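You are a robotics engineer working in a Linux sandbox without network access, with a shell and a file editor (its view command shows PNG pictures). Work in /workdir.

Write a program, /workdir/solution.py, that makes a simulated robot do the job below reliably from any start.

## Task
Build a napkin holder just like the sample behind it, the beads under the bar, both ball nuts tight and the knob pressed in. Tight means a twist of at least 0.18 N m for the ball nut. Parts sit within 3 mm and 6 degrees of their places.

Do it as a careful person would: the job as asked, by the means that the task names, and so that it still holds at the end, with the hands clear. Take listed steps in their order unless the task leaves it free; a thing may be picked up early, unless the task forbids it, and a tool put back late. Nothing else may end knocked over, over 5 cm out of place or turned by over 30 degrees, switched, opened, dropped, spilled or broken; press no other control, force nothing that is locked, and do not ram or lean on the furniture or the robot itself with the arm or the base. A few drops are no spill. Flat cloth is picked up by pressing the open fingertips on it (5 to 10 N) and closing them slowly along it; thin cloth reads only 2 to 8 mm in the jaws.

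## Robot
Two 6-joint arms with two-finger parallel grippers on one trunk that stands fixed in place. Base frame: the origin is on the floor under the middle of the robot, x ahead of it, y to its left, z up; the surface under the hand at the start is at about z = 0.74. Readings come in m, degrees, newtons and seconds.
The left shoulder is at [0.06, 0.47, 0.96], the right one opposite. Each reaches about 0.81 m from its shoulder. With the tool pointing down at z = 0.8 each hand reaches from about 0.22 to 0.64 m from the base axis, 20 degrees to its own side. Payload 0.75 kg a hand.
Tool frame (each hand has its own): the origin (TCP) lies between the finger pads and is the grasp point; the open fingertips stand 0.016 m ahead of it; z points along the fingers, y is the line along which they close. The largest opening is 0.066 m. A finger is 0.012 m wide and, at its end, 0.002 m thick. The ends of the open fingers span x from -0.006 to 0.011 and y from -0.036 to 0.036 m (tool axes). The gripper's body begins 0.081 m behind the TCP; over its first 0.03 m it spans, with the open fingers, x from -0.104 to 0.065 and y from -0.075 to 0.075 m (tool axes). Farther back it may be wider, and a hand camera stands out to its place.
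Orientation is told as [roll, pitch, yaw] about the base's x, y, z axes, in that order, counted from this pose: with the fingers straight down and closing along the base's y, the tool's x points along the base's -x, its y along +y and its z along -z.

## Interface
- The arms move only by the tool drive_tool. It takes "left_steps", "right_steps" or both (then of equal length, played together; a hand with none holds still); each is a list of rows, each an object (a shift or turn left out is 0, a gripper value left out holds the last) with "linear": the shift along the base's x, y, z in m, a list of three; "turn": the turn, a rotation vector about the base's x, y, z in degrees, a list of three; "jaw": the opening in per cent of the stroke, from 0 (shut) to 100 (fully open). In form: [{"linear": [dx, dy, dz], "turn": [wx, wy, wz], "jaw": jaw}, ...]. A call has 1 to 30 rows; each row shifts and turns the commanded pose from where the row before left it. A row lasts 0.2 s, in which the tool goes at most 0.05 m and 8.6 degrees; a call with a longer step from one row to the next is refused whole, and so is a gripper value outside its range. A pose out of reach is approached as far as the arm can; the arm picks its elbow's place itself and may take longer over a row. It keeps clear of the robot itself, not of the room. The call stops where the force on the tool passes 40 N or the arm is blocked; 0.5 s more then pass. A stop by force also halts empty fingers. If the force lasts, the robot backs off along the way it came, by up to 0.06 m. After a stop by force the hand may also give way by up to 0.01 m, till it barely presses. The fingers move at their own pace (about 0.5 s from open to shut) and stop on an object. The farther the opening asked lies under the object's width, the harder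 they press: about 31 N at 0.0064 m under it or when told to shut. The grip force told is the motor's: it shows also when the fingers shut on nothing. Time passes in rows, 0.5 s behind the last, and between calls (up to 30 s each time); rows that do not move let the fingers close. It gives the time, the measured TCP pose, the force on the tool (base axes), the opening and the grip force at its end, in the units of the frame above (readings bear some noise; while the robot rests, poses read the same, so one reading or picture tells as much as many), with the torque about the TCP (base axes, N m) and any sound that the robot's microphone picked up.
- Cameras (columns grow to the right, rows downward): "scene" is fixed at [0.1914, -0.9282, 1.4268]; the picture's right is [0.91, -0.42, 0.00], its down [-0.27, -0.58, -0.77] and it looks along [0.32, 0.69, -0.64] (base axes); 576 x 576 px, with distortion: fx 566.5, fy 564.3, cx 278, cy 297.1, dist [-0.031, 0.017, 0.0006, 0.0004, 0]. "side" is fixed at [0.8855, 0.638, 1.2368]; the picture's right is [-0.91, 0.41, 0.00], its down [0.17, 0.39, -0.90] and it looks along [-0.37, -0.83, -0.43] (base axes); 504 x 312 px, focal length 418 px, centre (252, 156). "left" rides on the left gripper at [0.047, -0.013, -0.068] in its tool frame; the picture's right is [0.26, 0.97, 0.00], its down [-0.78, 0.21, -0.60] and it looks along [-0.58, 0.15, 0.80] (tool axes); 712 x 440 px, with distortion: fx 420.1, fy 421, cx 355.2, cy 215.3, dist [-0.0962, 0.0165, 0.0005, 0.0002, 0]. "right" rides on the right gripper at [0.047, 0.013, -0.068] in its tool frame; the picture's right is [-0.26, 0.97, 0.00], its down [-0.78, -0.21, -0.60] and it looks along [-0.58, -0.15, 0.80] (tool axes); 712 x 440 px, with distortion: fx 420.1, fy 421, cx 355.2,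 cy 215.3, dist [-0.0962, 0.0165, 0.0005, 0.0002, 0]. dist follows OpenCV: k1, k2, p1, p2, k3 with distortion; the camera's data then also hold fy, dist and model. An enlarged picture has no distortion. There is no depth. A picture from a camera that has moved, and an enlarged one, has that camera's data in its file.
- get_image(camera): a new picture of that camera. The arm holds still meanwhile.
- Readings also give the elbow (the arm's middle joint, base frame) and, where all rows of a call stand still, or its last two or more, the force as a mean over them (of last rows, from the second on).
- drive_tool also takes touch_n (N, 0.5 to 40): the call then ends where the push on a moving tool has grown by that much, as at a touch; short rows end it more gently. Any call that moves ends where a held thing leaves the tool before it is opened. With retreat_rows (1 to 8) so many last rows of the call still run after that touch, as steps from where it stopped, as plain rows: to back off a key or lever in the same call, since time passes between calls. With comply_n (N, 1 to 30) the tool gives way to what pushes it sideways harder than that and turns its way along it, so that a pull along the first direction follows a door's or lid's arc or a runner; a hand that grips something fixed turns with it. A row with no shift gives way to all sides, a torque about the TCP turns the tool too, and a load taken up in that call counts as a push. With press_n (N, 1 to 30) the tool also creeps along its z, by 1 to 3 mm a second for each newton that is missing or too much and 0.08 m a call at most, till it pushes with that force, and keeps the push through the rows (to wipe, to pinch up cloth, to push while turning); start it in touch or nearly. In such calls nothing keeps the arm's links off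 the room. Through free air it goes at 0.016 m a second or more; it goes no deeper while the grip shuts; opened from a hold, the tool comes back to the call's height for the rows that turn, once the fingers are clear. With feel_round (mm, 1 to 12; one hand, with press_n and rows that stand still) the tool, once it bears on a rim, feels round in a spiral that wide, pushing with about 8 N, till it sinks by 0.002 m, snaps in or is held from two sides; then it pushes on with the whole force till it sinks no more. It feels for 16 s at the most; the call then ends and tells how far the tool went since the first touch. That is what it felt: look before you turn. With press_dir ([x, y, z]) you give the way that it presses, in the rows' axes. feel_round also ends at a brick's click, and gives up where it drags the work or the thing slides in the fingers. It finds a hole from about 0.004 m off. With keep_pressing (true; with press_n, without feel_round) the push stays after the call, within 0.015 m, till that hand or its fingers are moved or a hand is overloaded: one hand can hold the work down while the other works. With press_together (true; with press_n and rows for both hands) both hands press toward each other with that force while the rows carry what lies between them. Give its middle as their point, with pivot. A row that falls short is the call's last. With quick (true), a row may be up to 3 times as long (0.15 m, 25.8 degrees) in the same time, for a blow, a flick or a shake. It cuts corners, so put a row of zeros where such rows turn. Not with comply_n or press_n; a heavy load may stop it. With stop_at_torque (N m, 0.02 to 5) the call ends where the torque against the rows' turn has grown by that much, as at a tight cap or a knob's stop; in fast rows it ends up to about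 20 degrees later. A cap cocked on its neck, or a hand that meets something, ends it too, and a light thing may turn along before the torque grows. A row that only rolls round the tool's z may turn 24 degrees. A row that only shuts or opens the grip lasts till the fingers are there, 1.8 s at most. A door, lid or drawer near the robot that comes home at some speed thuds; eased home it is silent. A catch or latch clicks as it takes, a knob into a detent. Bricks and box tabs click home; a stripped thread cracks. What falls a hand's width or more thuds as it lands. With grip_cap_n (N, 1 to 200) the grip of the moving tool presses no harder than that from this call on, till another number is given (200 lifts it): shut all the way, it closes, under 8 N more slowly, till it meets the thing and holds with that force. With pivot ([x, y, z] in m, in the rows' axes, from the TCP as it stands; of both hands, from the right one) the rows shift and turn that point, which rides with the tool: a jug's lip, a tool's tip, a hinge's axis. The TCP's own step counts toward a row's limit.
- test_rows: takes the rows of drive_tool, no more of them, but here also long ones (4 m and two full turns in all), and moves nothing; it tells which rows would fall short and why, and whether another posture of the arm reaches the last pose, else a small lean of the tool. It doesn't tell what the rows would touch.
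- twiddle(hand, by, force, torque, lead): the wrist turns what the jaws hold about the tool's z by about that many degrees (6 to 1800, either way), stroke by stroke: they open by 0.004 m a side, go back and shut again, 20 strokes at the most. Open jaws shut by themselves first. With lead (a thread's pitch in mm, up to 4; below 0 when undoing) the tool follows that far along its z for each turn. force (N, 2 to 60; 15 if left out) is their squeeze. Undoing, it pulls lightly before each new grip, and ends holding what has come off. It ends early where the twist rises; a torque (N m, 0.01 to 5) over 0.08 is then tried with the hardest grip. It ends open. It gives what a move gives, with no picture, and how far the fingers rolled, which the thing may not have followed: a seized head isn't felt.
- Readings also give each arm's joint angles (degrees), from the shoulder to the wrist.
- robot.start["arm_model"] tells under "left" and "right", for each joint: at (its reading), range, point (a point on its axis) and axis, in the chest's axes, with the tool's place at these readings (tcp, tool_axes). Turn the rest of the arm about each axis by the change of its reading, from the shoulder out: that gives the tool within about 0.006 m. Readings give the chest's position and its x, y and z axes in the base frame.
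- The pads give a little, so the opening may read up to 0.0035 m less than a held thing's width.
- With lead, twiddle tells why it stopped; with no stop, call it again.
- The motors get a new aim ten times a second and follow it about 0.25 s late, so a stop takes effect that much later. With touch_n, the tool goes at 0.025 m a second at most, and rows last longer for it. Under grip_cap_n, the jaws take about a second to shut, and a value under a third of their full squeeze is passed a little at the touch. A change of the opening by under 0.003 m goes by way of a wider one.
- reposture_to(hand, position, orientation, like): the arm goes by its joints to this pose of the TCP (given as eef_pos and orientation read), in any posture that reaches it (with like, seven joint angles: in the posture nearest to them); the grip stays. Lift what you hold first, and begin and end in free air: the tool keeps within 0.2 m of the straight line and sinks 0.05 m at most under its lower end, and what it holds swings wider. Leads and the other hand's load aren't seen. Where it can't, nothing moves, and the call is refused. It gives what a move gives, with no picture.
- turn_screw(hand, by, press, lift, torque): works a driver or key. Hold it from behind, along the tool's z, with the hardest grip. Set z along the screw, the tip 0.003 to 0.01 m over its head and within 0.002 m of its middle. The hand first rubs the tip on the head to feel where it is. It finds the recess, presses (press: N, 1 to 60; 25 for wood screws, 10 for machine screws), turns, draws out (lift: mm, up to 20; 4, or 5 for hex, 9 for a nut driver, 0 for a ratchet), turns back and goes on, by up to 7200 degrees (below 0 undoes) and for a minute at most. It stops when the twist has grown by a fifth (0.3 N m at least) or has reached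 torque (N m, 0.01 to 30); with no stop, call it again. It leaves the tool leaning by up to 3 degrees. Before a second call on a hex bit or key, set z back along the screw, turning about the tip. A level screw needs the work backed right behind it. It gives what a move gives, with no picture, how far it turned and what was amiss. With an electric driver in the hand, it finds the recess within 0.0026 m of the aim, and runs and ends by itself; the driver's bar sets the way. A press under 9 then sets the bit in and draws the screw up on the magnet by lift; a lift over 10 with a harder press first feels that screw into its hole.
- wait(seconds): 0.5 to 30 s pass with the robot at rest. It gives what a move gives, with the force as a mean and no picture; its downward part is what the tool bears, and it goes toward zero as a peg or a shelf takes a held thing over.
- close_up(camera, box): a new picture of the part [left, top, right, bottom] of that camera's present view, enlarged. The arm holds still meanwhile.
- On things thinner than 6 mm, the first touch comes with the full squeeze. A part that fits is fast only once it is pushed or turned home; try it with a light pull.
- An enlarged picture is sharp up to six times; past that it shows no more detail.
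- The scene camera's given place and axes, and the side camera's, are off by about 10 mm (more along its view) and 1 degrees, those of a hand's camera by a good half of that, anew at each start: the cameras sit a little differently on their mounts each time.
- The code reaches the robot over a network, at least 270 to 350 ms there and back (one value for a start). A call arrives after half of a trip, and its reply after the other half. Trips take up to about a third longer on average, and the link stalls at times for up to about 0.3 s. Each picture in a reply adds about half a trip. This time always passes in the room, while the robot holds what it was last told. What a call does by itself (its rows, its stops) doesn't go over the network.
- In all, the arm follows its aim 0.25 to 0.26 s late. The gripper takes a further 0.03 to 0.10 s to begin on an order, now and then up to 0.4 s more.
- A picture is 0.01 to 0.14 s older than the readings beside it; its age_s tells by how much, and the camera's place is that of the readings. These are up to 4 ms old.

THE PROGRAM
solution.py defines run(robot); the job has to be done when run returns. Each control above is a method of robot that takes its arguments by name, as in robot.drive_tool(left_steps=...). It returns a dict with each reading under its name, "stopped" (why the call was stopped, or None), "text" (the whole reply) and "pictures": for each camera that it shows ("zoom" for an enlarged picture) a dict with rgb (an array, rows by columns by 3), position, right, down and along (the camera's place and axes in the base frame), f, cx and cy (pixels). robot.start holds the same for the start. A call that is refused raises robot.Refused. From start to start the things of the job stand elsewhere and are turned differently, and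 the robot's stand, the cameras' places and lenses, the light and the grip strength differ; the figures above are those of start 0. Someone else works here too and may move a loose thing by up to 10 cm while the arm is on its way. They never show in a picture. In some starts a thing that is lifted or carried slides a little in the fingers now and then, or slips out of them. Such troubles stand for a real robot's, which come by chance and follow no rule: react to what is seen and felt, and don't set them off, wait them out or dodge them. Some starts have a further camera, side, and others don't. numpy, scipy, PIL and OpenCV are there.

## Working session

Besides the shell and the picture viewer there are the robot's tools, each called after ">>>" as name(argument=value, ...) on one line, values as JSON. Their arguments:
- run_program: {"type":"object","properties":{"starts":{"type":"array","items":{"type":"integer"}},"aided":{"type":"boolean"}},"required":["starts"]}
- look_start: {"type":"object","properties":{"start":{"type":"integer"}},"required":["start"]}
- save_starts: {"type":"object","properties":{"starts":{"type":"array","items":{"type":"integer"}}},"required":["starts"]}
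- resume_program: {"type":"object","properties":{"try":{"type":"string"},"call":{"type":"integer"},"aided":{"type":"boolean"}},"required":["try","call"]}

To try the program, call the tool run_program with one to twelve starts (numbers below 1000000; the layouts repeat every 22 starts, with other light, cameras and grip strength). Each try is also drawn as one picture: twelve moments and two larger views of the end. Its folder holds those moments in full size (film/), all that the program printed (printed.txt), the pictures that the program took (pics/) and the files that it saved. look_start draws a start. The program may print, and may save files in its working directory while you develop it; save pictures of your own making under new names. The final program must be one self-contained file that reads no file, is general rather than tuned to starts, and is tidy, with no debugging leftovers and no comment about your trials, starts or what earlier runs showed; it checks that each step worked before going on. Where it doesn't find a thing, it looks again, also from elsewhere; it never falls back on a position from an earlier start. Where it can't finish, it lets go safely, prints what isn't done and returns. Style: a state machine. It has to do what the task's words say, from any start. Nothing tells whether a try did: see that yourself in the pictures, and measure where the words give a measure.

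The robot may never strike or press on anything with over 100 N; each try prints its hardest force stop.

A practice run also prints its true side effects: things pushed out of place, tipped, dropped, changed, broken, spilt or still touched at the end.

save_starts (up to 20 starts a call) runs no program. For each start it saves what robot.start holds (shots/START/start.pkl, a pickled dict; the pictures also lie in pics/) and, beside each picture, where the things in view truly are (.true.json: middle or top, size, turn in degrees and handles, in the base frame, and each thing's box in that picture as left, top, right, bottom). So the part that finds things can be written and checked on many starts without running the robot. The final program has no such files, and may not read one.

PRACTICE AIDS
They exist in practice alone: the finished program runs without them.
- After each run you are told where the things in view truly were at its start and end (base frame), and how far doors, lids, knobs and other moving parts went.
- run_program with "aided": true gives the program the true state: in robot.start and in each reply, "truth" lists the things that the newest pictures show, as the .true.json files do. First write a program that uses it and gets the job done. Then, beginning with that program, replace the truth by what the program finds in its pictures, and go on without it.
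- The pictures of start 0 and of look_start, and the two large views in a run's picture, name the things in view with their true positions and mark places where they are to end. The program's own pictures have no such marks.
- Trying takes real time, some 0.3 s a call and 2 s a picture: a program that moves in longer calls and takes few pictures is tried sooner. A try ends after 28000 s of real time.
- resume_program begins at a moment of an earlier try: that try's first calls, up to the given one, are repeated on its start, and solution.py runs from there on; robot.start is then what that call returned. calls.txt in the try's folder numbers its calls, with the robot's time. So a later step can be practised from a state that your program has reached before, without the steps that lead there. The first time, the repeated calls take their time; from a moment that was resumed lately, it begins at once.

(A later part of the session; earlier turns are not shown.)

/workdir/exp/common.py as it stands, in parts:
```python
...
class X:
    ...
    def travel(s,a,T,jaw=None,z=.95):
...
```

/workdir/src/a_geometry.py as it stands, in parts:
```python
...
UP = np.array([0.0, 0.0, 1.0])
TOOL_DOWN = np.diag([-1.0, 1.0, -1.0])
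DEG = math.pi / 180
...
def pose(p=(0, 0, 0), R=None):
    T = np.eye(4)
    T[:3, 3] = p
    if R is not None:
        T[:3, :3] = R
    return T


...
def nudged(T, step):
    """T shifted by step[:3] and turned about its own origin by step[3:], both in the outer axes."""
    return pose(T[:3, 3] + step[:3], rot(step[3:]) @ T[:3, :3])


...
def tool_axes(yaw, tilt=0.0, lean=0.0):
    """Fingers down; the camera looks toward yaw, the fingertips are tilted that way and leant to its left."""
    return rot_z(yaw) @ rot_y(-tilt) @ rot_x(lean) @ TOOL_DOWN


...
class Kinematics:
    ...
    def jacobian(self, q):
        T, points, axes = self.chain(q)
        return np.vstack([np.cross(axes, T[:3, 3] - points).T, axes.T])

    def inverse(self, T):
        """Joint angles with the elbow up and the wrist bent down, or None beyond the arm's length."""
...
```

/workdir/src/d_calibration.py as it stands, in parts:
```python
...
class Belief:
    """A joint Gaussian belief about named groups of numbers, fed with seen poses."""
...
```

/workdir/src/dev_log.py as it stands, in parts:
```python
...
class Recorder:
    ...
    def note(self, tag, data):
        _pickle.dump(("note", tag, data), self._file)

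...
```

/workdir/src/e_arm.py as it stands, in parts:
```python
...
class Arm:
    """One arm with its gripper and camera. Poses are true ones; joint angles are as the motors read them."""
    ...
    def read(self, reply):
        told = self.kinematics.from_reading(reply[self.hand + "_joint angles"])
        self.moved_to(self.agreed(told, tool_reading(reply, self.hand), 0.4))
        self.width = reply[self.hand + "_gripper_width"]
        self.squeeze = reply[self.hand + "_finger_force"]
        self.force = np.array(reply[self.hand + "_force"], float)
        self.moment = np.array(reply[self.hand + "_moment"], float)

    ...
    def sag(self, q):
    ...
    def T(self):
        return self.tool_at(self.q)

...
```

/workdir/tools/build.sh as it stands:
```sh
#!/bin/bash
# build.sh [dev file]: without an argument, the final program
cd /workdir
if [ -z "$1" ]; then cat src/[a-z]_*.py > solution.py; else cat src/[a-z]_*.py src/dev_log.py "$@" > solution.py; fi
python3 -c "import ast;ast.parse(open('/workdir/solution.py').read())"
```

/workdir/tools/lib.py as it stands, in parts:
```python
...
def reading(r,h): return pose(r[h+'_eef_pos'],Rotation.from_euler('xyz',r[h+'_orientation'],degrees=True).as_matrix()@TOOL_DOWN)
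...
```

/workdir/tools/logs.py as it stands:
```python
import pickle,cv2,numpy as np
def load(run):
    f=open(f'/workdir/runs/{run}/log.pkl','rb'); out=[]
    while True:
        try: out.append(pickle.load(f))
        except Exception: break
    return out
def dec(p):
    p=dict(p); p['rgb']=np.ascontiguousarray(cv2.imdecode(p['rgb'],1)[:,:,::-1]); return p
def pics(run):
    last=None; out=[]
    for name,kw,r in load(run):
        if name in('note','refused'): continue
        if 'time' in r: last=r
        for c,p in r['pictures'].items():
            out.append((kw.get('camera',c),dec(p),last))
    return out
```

View /workdir/view/a.png

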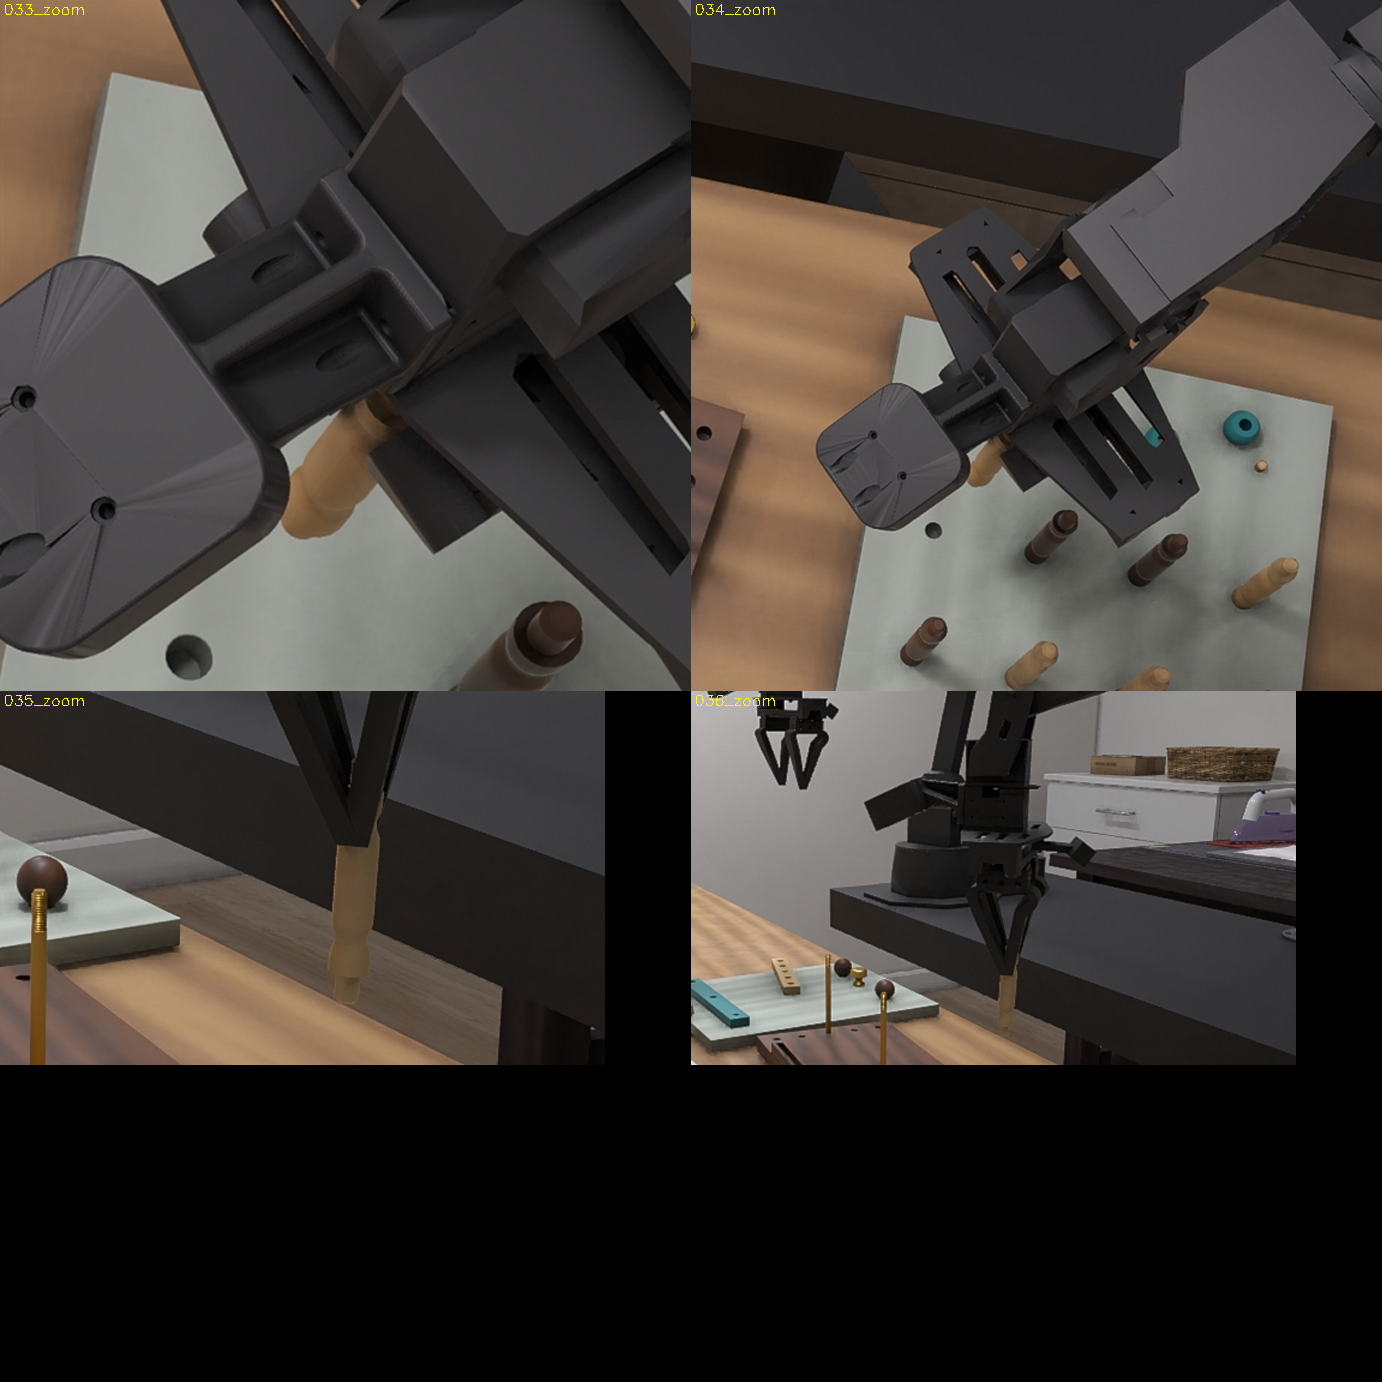

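View /workdir/view/b.png

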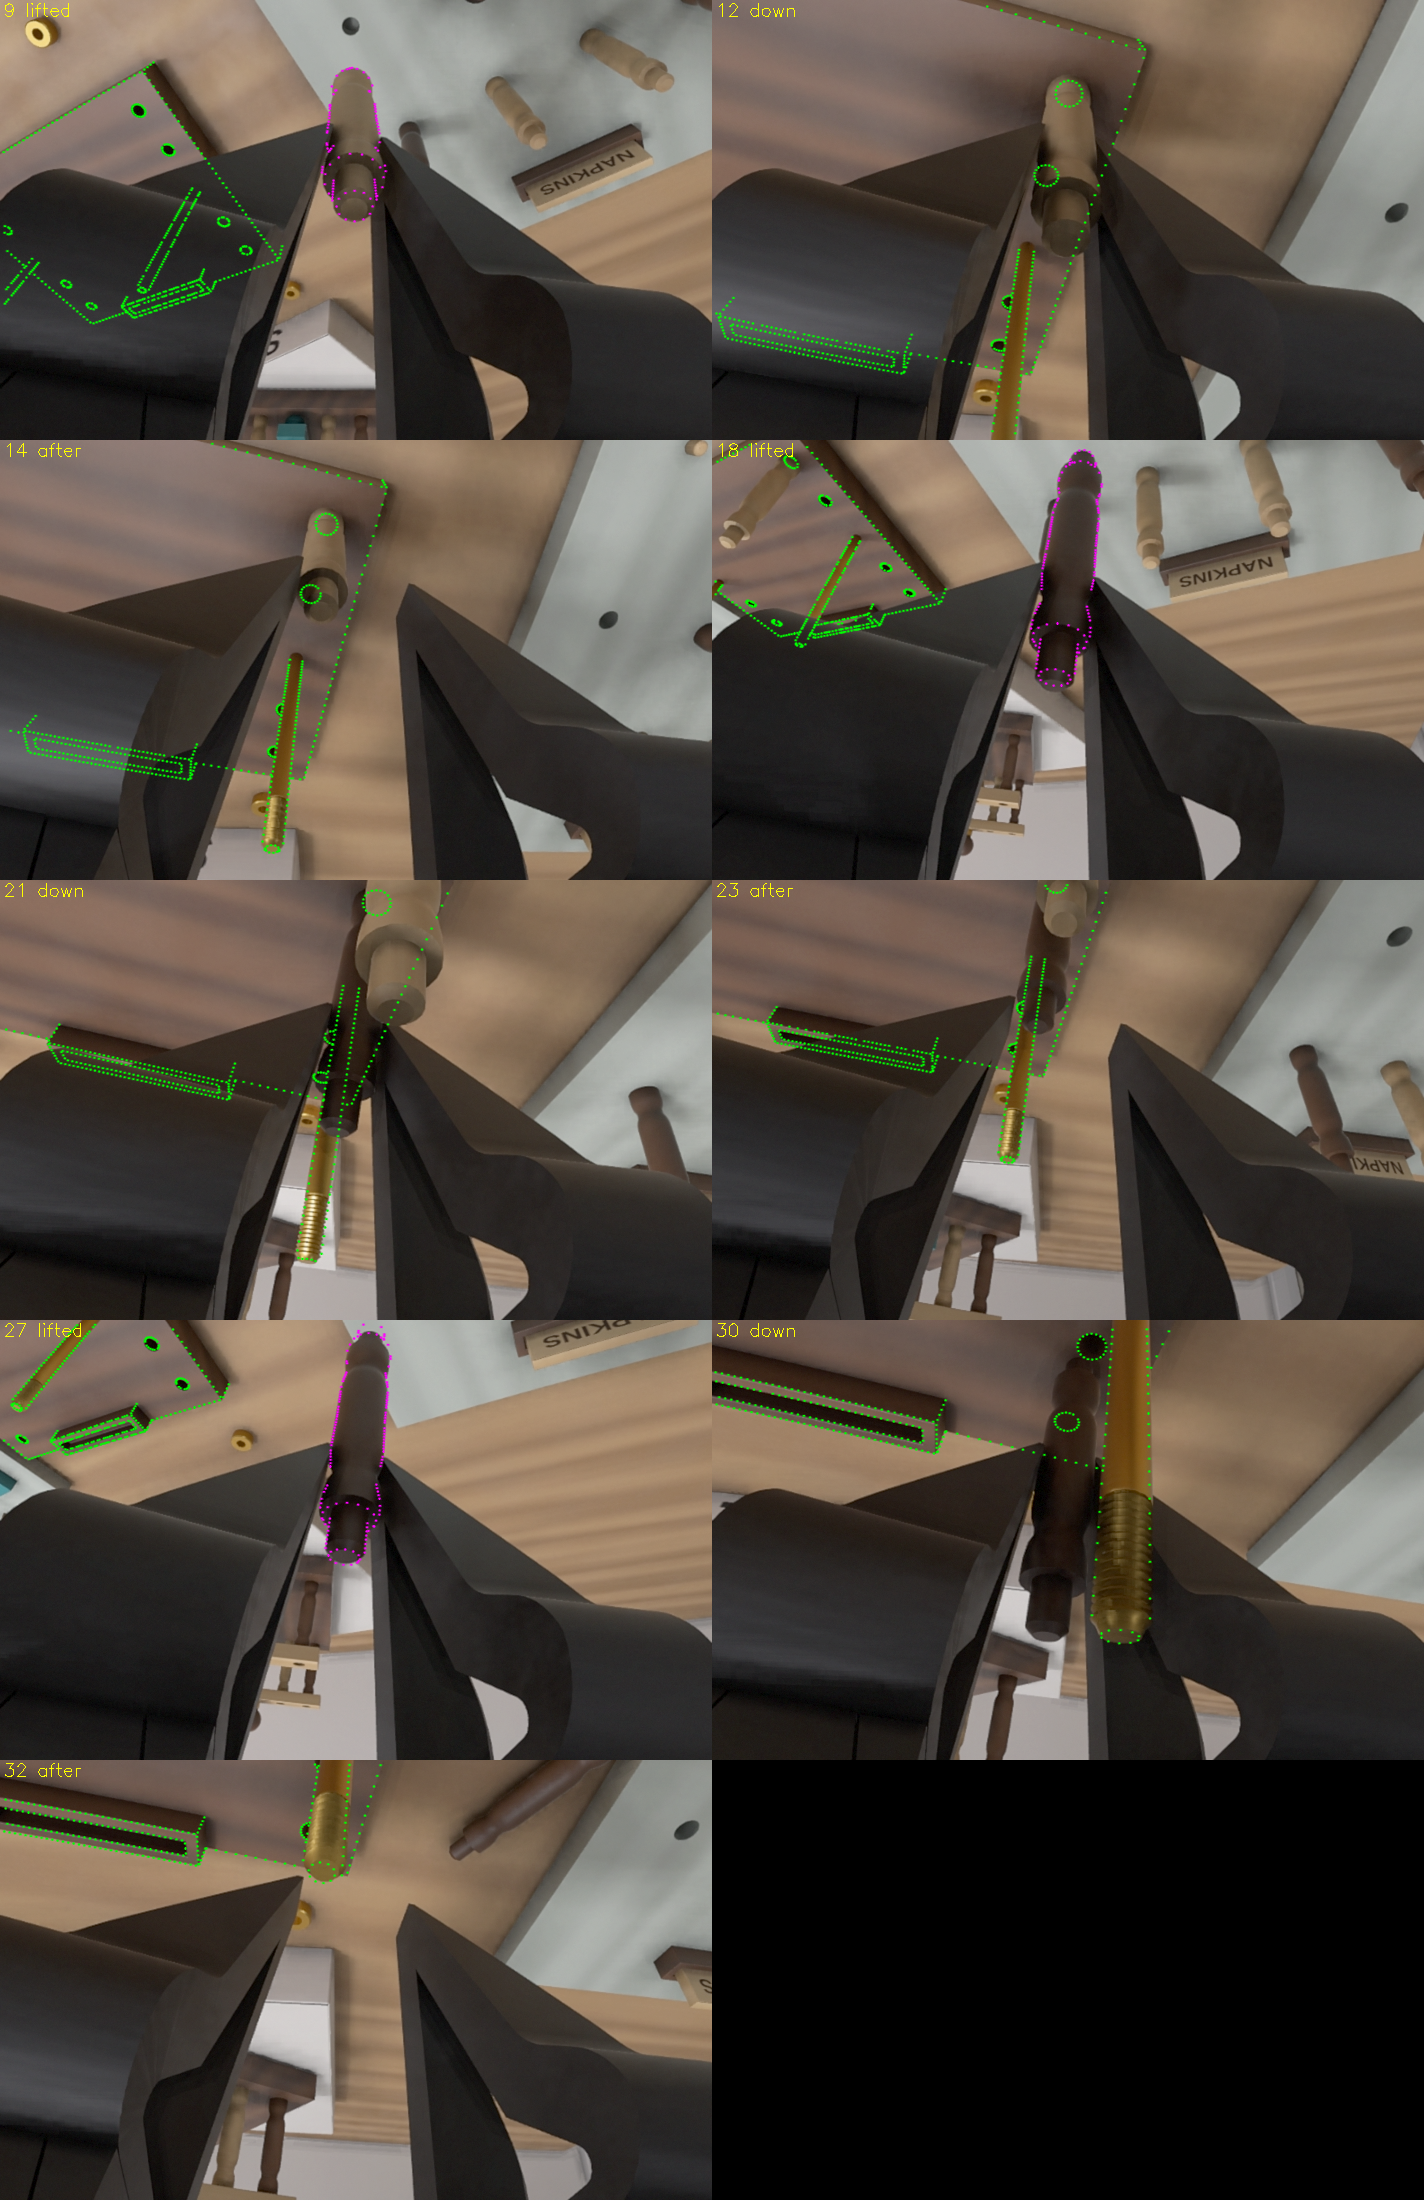

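```bash
cd /workdir/tools; cat > t_j.py <<'E'
from lib import *
L=load('006_start6'); st=L[0][2]; h='left'
class Rb: start={**st,'pictures':{c:dec(p) for c,p in st['pictures'].items()}}
a=Arm(Rb,Belief(),h); K=a.kinematics
C=pose(reading(st,h)[:3,3]+UP*.0085,TOOL_DOWN); pc=K.inverse(C); pq=a.q; n=0
np.set_printoptions(precision=2,formatter={'float':lambda v:'%6.2f'%v})
for name,kw,r in L[1:]:
    if name in('note','refused'): continue
    n+=1
    if name=='drive_tool' and h+'_steps' in kw:
        for row in kw[h+'_steps']: C=nudged(C,np.r_[row.get('linear',[0,0,0]),np.array(row.get('turn',[0,0,0]))*DEG])
        a.read(r); c=K.inverse(C); tau=K.jacobian(a.q).T@np.r_[r.get(h+'_mean force',a.force),a.moment]
        if n<70: print(n,len(kw[h+'_steps']),'dc',np.clip((c-pc)/DEG,-9,9),'dq',np.clip((a.q-pq)/DEG,-9,9),'lag',(c+a.sag(a.q)-a.q)/DEG,'tau',tau[:5])
        pc,pq=c,a.q
E
python3 t_j.py | sed 's/  */ /g'
```

```text
2 7 dc [ 2.03 -3.00 9.00 0.35 -9.00 9.00] dq [ 1.71 -2.34 9.00 0.27 -9.00 9.00] lag [ 0.31 -0.82 0.76 0.15 -0.23 0.13] tau [ -0.28 -0.17 -1.37 -0.18 -0.79]
4 10 dc [ -9.00 9.00 -9.00 3.44 1.78 -9.00] dq [ -9.00 9.00 -9.00 3.41 1.13 -9.00] lag [ -0.28 0.36 -0.51 0.15 0.44 -0.71] tau [ 0.54 0.08 1.09 0.22 0.75]
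6 17 dc [ 4.31 -9.00 9.00 9.00 -3.08 9.00] dq [ 3.80 -9.00 9.00 9.00 -2.73 9.00] lag [ 0.23 -0.77 0.70 0.01 0.07 0.43] tau [ -0.22 0.15 -1.19 0.00 -0.90]
8 11 dc [ -9.00 9.00 -9.00 -9.00 9.00 -9.00] dq [ -9.00 9.00 -9.00 -9.00 9.00 -9.00] lag [ -0.22 0.70 -0.45 0.03 0.14 -0.47] tau [ -0.02 1.00 2.13 -0.00 1.76]
10 9 dc [ -9.00 9.00 -9.00 9.00 0.13 -9.00] dq [ -9.00 9.00 -9.00 8.90 0.44 -9.00] lag [ -0.30 0.31 0.35 0.10 -0.14 -0.43] tau [ 0.15 0.79 1.44 -0.06 1.48]
12 15 dc [ 9.00 -6.89 9.00 -9.00 0.88 9.00] dq [ 9.00 -5.48 9.00 -9.00 0.88 9.00] lag [ 0.28 -1.15 0.85 -0.22 -0.20 0.26] tau [ 0.45 -0.24 -1.06 0.15 -1.14]
14 15 dc [ -0.89 -9.00 9.00 9.00 -9.00 -9.00] dq [ -0.51 -9.00 9.00 9.00 -9.00 -9.00] lag [ -0.11 0.40 0.68 -0.06 -0.01 -0.12] tau [ -0.67 -0.66 -0.46 -0.22 -0.06]
16 4 dc [ -0.38 4.26 1.89 -0.41 -5.86 0.69] dq [ -0.22 4.51 1.37 -0.28 -5.54 0.46] lag [ -0.28 0.18 1.16 -0.18 -0.33 0.11] tau [ 0.08 -0.91 -0.37 0.02 0.12]
17 2 dc [ 0.50 -1.35 0.42 -0.11 -0.25 0.00] dq [ -0.00 0.01 0.22 -0.22 -0.23 0.25] lag [ 0.23 -1.18 1.36 -0.07 -0.35 -0.14] tau [ 0.02 -0.04 -1.09 0.04 -0.69]
18 2 dc [ 0.05 -0.22 0.20 0.24 -0.02 -0.60] dq [ 0.00 -0.20 0.30 0.11 -0.01 -0.03] lag [ 0.27 -1.21 1.26 0.06 -0.37 -0.71] tau [ -0.26 0.23 -1.09 -0.03 -0.81]
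19 2 dc [ 0.05 -0.04 -0.99 -0.00 -0.02 -0.23] dq [ -0.00 -0.01 -0.01 0.01 -0.11 -0.41] lag [ 0.32 -1.23 0.28 0.05 -0.28 -0.53] tau [ -0.47 1.00 0.53 -0.15 -0.01]
20 2 dc [ 0.05 -0.02 -0.09 -0.00 0.20 0.60] dq [ 0.10 -0.19 -0.04 -0.00 -0.23 0.03] lag [ 0.27 -1.06 0.24 0.05 0.15 0.03] tau [ -0.13 0.88 0.05 -0.13 -0.24]
22 2 dc [ 0.00 0.00 0.00 0.00 0.00 0.00] dq [ 0.11 -0.04 -0.01 -0.18 0.10 0.27] lag [ 0.15 -1.03 0.25 0.23 0.05 -0.24] tau [ -0.17 0.11 -0.14 -0.08 -0.18]
24 3 dc [ -0.50 -0.61 -0.30 0.15 1.26 -0.42] dq [ -0.24 -0.29 -0.22 0.49 0.91 -0.42] lag [ -0.11 -1.35 0.16 -0.12 0.40 -0.24] tau [ 0.18 1.42 0.45 0.05 -0.31]
25 6 dc [ 0.48 -8.16 -6.61 -0.35 9.00 0.62] dq [ 0.14 -8.80 -5.89 -0.30 9.00 0.53] lag [ 0.23 -0.76 -0.47 -0.17 0.42 -0.15] tau [ -0.19 1.28 1.18 -0.09 0.25]
31 13 dc [ -9.00 9.00 -9.00 -1.77 4.95 -9.00] dq [ -9.00 9.00 -9.00 -1.98 5.62 -9.00] lag [ -0.15 0.10 1.28 0.05 -0.26 0.18] tau [ -0.18 -1.10 -0.76 -0.07 -0.14]
33 4 dc [ 0.26 0.37 1.99 -0.14 -2.66 0.50] dq [ 0.02 0.31 1.71 -0.23 -2.39 0.53] lag [ 0.09 0.16 1.55 0.14 -0.53 0.15] tau [ -0.38 -1.23 -0.92 -0.09 -0.23]
34 2 dc [ 0.00 0.05 0.27 0.24 -0.27 -0.46] dq [ 0.00 0.01 0.48 0.18 -0.31 0.02] lag [ 0.09 0.20 1.34 0.21 -0.48 -0.33] tau [ -0.28 -2.19 -1.77 -0.18 -0.53]
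35 2 dc [ 0.00 0.02 -0.98 -0.24 0.19 -0.14] dq [ -0.01 -0.01 0.05 0.03 -0.12 -0.02] lag [ 0.10 0.24 0.32 -0.07 -0.17 -0.45] tau [ 0.18 1.08 2.15 0.06 1.39]
36 2 dc [ 0.00 0.05 -0.24 -0.09 0.16 -0.03] dq [ -0.00 0.00 -0.02 -0.00 0.01 -0.00] lag [ 0.10 0.28 0.09 -0.16 -0.03 -0.48] tau [ 0.06 0.79 1.94 0.04 1.36]
37 2 dc [ 0.00 0.04 -0.23 -0.09 0.14 -0.03] dq [ 0.01 0.21 -0.61 -0.00 0.41 -0.03] lag [ 0.10 0.12 0.48 -0.24 -0.29 -0.48] tau [ -0.57 0.73 2.14 -0.21 1.55]
39 5 dc [ 0.12 0.30 1.23 -0.08 -0.78 0.38] dq [ 0.02 0.10 0.80 -0.32 -1.00 0.05] lag [ 0.20 0.33 0.90 0.01 -0.08 -0.15] tau [ -0.09 -0.82 -0.44 -0.03 0.03]
40 4 dc [ 0.00 0.28 0.06 0.25 -0.38 -0.37] dq [ 0.01 0.30 -0.11 0.12 -0.19 -0.01] lag [ 0.19 0.31 1.07 0.14 -0.27 -0.51] tau [ -0.19 -0.84 -0.31 -0.07 0.12]
41 4 dc [ -0.30 0.24 0.24 0.13 -0.38 -0.02] dq [ -0.02 0.17 0.41 0.18 -0.52 -0.21] lag [ -0.09 0.37 0.89 0.08 -0.13 -0.32] tau [ -0.26 -1.20 -0.14 -0.09 0.36]
42 4 dc [ -0.00 0.29 -0.04 -0.24 -0.38 0.61] dq [ 0.01 0.02 -0.04 -0.09 -0.07 0.22] lag [ -0.10 0.64 0.89 -0.08 -0.44 0.08] tau [ 0.28 -2.61 -0.76 0.11 0.60]
43 4 dc [ -0.00 0.52 0.30 0.24 -0.53 -0.00] dq [ 0.00 -0.03 0.07 0.28 -0.54 0.01] lag [ -0.10 1.18 1.12 -0.13 -0.43 0.07] tau [ 0.16 -5.57 -2.57 -0.04 0.40]
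44 4 dc [ 0.00 0.82 0.12 -0.27 -0.35 0.04] dq [ 0.06 0.34 -0.01 -0.18 -0.22 0.04] lag [ -0.16 1.67 1.25 -0.21 -0.57 0.07] tau [ 0.20 -7.07 -2.76 0.11 0.86]
45 5 dc [ -0.19 0.85 0.24 -0.10 -0.60 -0.22] dq [ 0.02 0.82 0.25 -0.30 -0.85 0.01] lag [ -0.37 1.69 1.23 -0.00 -0.32 -0.17] tau [ 0.22 -7.33 -3.22 0.03 0.58]
48 2 dc [ 0.00 0.00 0.00 0.00 0.00 0.00] dq [ -0.08 1.38 0.20 -0.18 -0.21 0.10] lag [ -0.30 0.31 1.01 0.18 -0.12 -0.27] tau [ 0.14 -2.17 -1.10 0.03 0.02]
49 4 dc [ -0.09 -5.11 -3.09 0.07 7.39 -0.56] dq [ -0.01 -3.39 -2.49 0.20 7.44 -0.18] lag [ -0.37 -1.43 0.44 0.05 -0.18 -0.65] tau [ 0.13 1.25 0.79 0.12 0.10]
51 16 dc [ 9.00 -9.00 9.00 3.08 -9.00 9.00] dq [ 9.00 -9.00 9.00 3.28 -9.00 9.00] lag [ 0.27 0.38 0.93 -0.16 -0.47 -0.00] tau [ 0.03 -0.65 -0.74 -0.03 -0.22]
53 4 dc [ 0.06 6.08 1.72 0.39 -7.81 -0.39] dq [ 0.06 6.14 2.07 0.33 -8.41 -0.55] lag [ 0.26 0.35 0.49 -0.09 0.13 0.15] tau [ -0.09 -0.78 -0.99 -0.01 -0.36]
54 2 dc [ -0.00 -0.93 -1.00 -0.23 0.66 0.59] dq [ -0.00 -0.01 -0.56 0.54 0.75 -0.13] lag [ 0.27 -0.57 0.07 -0.86 0.04 0.88] tau [ -0.07 0.72 0.30 -0.02 0.07]
55 2 dc [ -0.00 -0.42 0.78 -0.57 -0.20 0.65] dq [ -0.00 -0.19 0.09 -1.29 -0.20 1.09] lag [ 0.27 -0.80 0.77 -0.15 0.05 0.43] tau [ -0.08 0.37 -0.65 -0.05 -0.40]
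56 2 dc [ -0.00 1.35 -0.32 0.73 0.19 -0.61] dq [ 0.01 0.30 0.01 0.53 0.15 -0.15] lag [ 0.25 0.24 0.43 0.05 0.09 -0.02] tau [ -0.31 -0.34 -0.02 -0.01 -0.01]
57 2 dc [ 0.00 -1.36 -0.41 0.18 -0.19 -0.29] dq [ 0.02 -0.14 -0.01 -0.34 0.14 0.35] lag [ 0.24 -0.98 0.03 0.57 -0.24 -0.66] tau [ 0.06 1.28 1.09 -0.03 0.35]
59 2 dc [ 0.00 0.00 0.00 0.00 0.00 0.00] dq [ 0.08 -0.09 -0.03 0.22 -0.11 -0.20] lag [ 0.16 -0.88 0.07 0.36 -0.12 -0.47] tau [ -0.06 0.26 0.25 0.06 0.13]
61 3 dc [ -0.51 -0.98 -0.26 0.52 1.13 -0.69] dq [ -0.01 -1.08 -0.08 0.19 1.00 -0.22] lag [ -0.35 -0.79 -0.10 0.68 0.01 -0.93] tau [ 0.64 1.18 1.17 0.11 0.41]
62 6 dc [ -0.18 -9.00 -6.06 -0.93 9.00 1.27] dq [ -0.38 -9.00 -5.70 -0.47 9.00 0.76] lag [ -0.15 -0.57 -0.31 0.21 0.13 -0.42] tau [ 0.25 1.13 1.20 0.10 0.33]
64 13 dc [ -9.00 9.00 -9.00 9.00 9.00 -9.00] dq [ -9.00 9.00 -9.00 9.00 9.00 -9.00] lag [ 0.29 0.23 1.27 0.13 -0.22 -0.32] tau [ -0.08 -1.28 -1.32 0.19 -0.50]
66 4 dc [ 0.16 0.95 0.84 0.30 -1.33 -0.48] dq [ 0.13 0.90 1.02 0.30 -1.59 -0.58] lag [ 0.32 0.28 1.08 0.14 0.05 -0.23] tau [ -0.05 -1.36 -1.03 0.23 -0.24]
67 2 dc [ 0.03 -1.37 -0.98 -0.24 0.26 0.60] dq [ 0.00 -0.02 -0.08 -0.12 0.38 0.11] lag [ 0.34 -1.07 0.18 0.02 -0.06 0.27] tau [ 0.35 0.93 0.82 -0.11 0.29]
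68 2 dc [ 0.02 -0.11 -0.11 -0.06 -0.20 0.20] dq [ -0.00 -0.07 -0.13 -0.10 -0.15 0.49] lag [ 0.37 -1.12 0.21 0.05 -0.11 -0.03] tau [ -0.53 1.05 0.89 -0.30 0.26]
```

```bash
cd /workdir; cat > exp/e2.py <<'E'
def run(robot):
    robot=Recorder(robot); x=X(robot); R=x.R
    T=pose((.5,-.3,.93),tool_axes(.3)); x.travel(R,T,z=.9)
    def do(tag,rows,n,**kw):
        for i in range(n):
            robot.note('tag',tag)
            if rows is None: robot.wait(seconds=kw['s'])
            else: robot.drive_tool(right_steps=rows,**kw)
    do('wait',None,4,s=.5)
    do('zero',[{}],8)
    do('tiny',[{'linear':[0,0,-1e-5]}],16)
    do('zero',[{}],3)
    do('tiny3',[{'linear':[0,0,-1e-5]},{},{},{}],12)
    do('mm',[{'linear':[0,0,-1e-3]}],14)
    do('mmtouch',[{'linear':[0,0,-1e-3]}],14,touch_n=10)
    do('mmcomply',[{'linear':[0,0,-1e-3]}],12,comply_n=10)
    do('up',[{'linear':[0,0,.02]}]*3,1)
    do('5x1',[{'linear':[0,0,-1e-3]}]*5,12)
    do('up',[{'linear':[0,0,.02]}]*3,1)
    do('1x5',[{'linear':[0,0,-5e-3]}],12)
    do('wait',None,4,s=2)
E
tools/build.sh exp/common.py exp/e2.py
```

```text
(no output)
```

>>> run_program(starts=[6])

```text
start 6: the program ran to its end; ended at 143 s after 114 calls; force stops 0; side effects: none; picture: runs/007_start6/film.png
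truly, at the start (base frame, m): holder base middle [0.406, -0.067, 0.796], turned 84.0 degrees; teal bead middle [0.288, 0.305, 0.762], turned -123.0 degrees; teal bead middle [0.306, 0.263, 0.762], turned -90.0 degrees; teal weight bar middle [0.476, -0.313, 0.762], turned -89.0 degrees; name plate middle [0.521, 0.235, 0.774], turned -90.0 degrees; dark spindle middle [0.451, 0.319, 0.786], turned -90.0 degrees; dark spindle middle [0.451, 0.151, 0.786], turned -90.0 degrees; dark spindle middle [0.381, 0.263, 0.786], turned -90.0 degrees; dark spindle middle [0.381, 0.207, 0.786], turned -90.0 degrees; pale spindle middle [0.451, 0.263, 0.786], turned -90.0 degrees; pale spindle middle [0.451, 0.207, 0.786], turned -90.0 degrees; pale spindle middle [0.381, 0.319, 0.786], turned -90.0 degrees; pale spindle middle [0.381, 0.151, 0.786], turned -90.0 degrees; top rail middle [0.561, -0.342, 0.755], turned -55.0 degrees; top rail middle [0.349, -0.385, 0.762], turned 74.0 degrees; brass collar middle [0.29, -0.006, 0.744], turned -122.0 degrees
truly, at the end (base frame, m): holder base middle [0.406, -0.067, 0.796], turned 84.0 degrees; teal bead middle [0.288, 0.305, 0.762], turned -123.0 degrees; teal bead middle [0.306, 0.263, 0.762], turned -90.0 degrees; teal weight bar middle [0.476, -0.313, 0.762], turned -89.0 degrees; name plate middle [0.521, 0.235, 0.774], turned -90.0 degrees; dark spindle middle [0.451, 0.319, 0.786], turned -90.0 degrees; dark spindle middle [0.451, 0.151, 0.786], turned -90.0 degrees; dark spindle middle [0.381, 0.263, 0.786], turned -90.0 degrees; dark spindle middle [0.381, 0.207, 0.786], turned -90.0 degrees; pale spindle middle [0.451, 0.263, 0.786], turned -90.0 degrees; pale spindle middle [0.451, 0.207, 0.786], turned -90.0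 degrees; pale spindle middle [0.381, 0.319, 0.786], turned -90.0 degrees; pale spindle middle [0.381, 0.151, 0.786], turned -90.0 degrees; top rail middle [0.561, -0.342, 0.755], turned -55.0 degrees; top rail middle [0.349, -0.385, 0.762], turned 74.0 degrees; brass collar middle [0.29, -0.006, 0.744], turned -122.0 degrees
```

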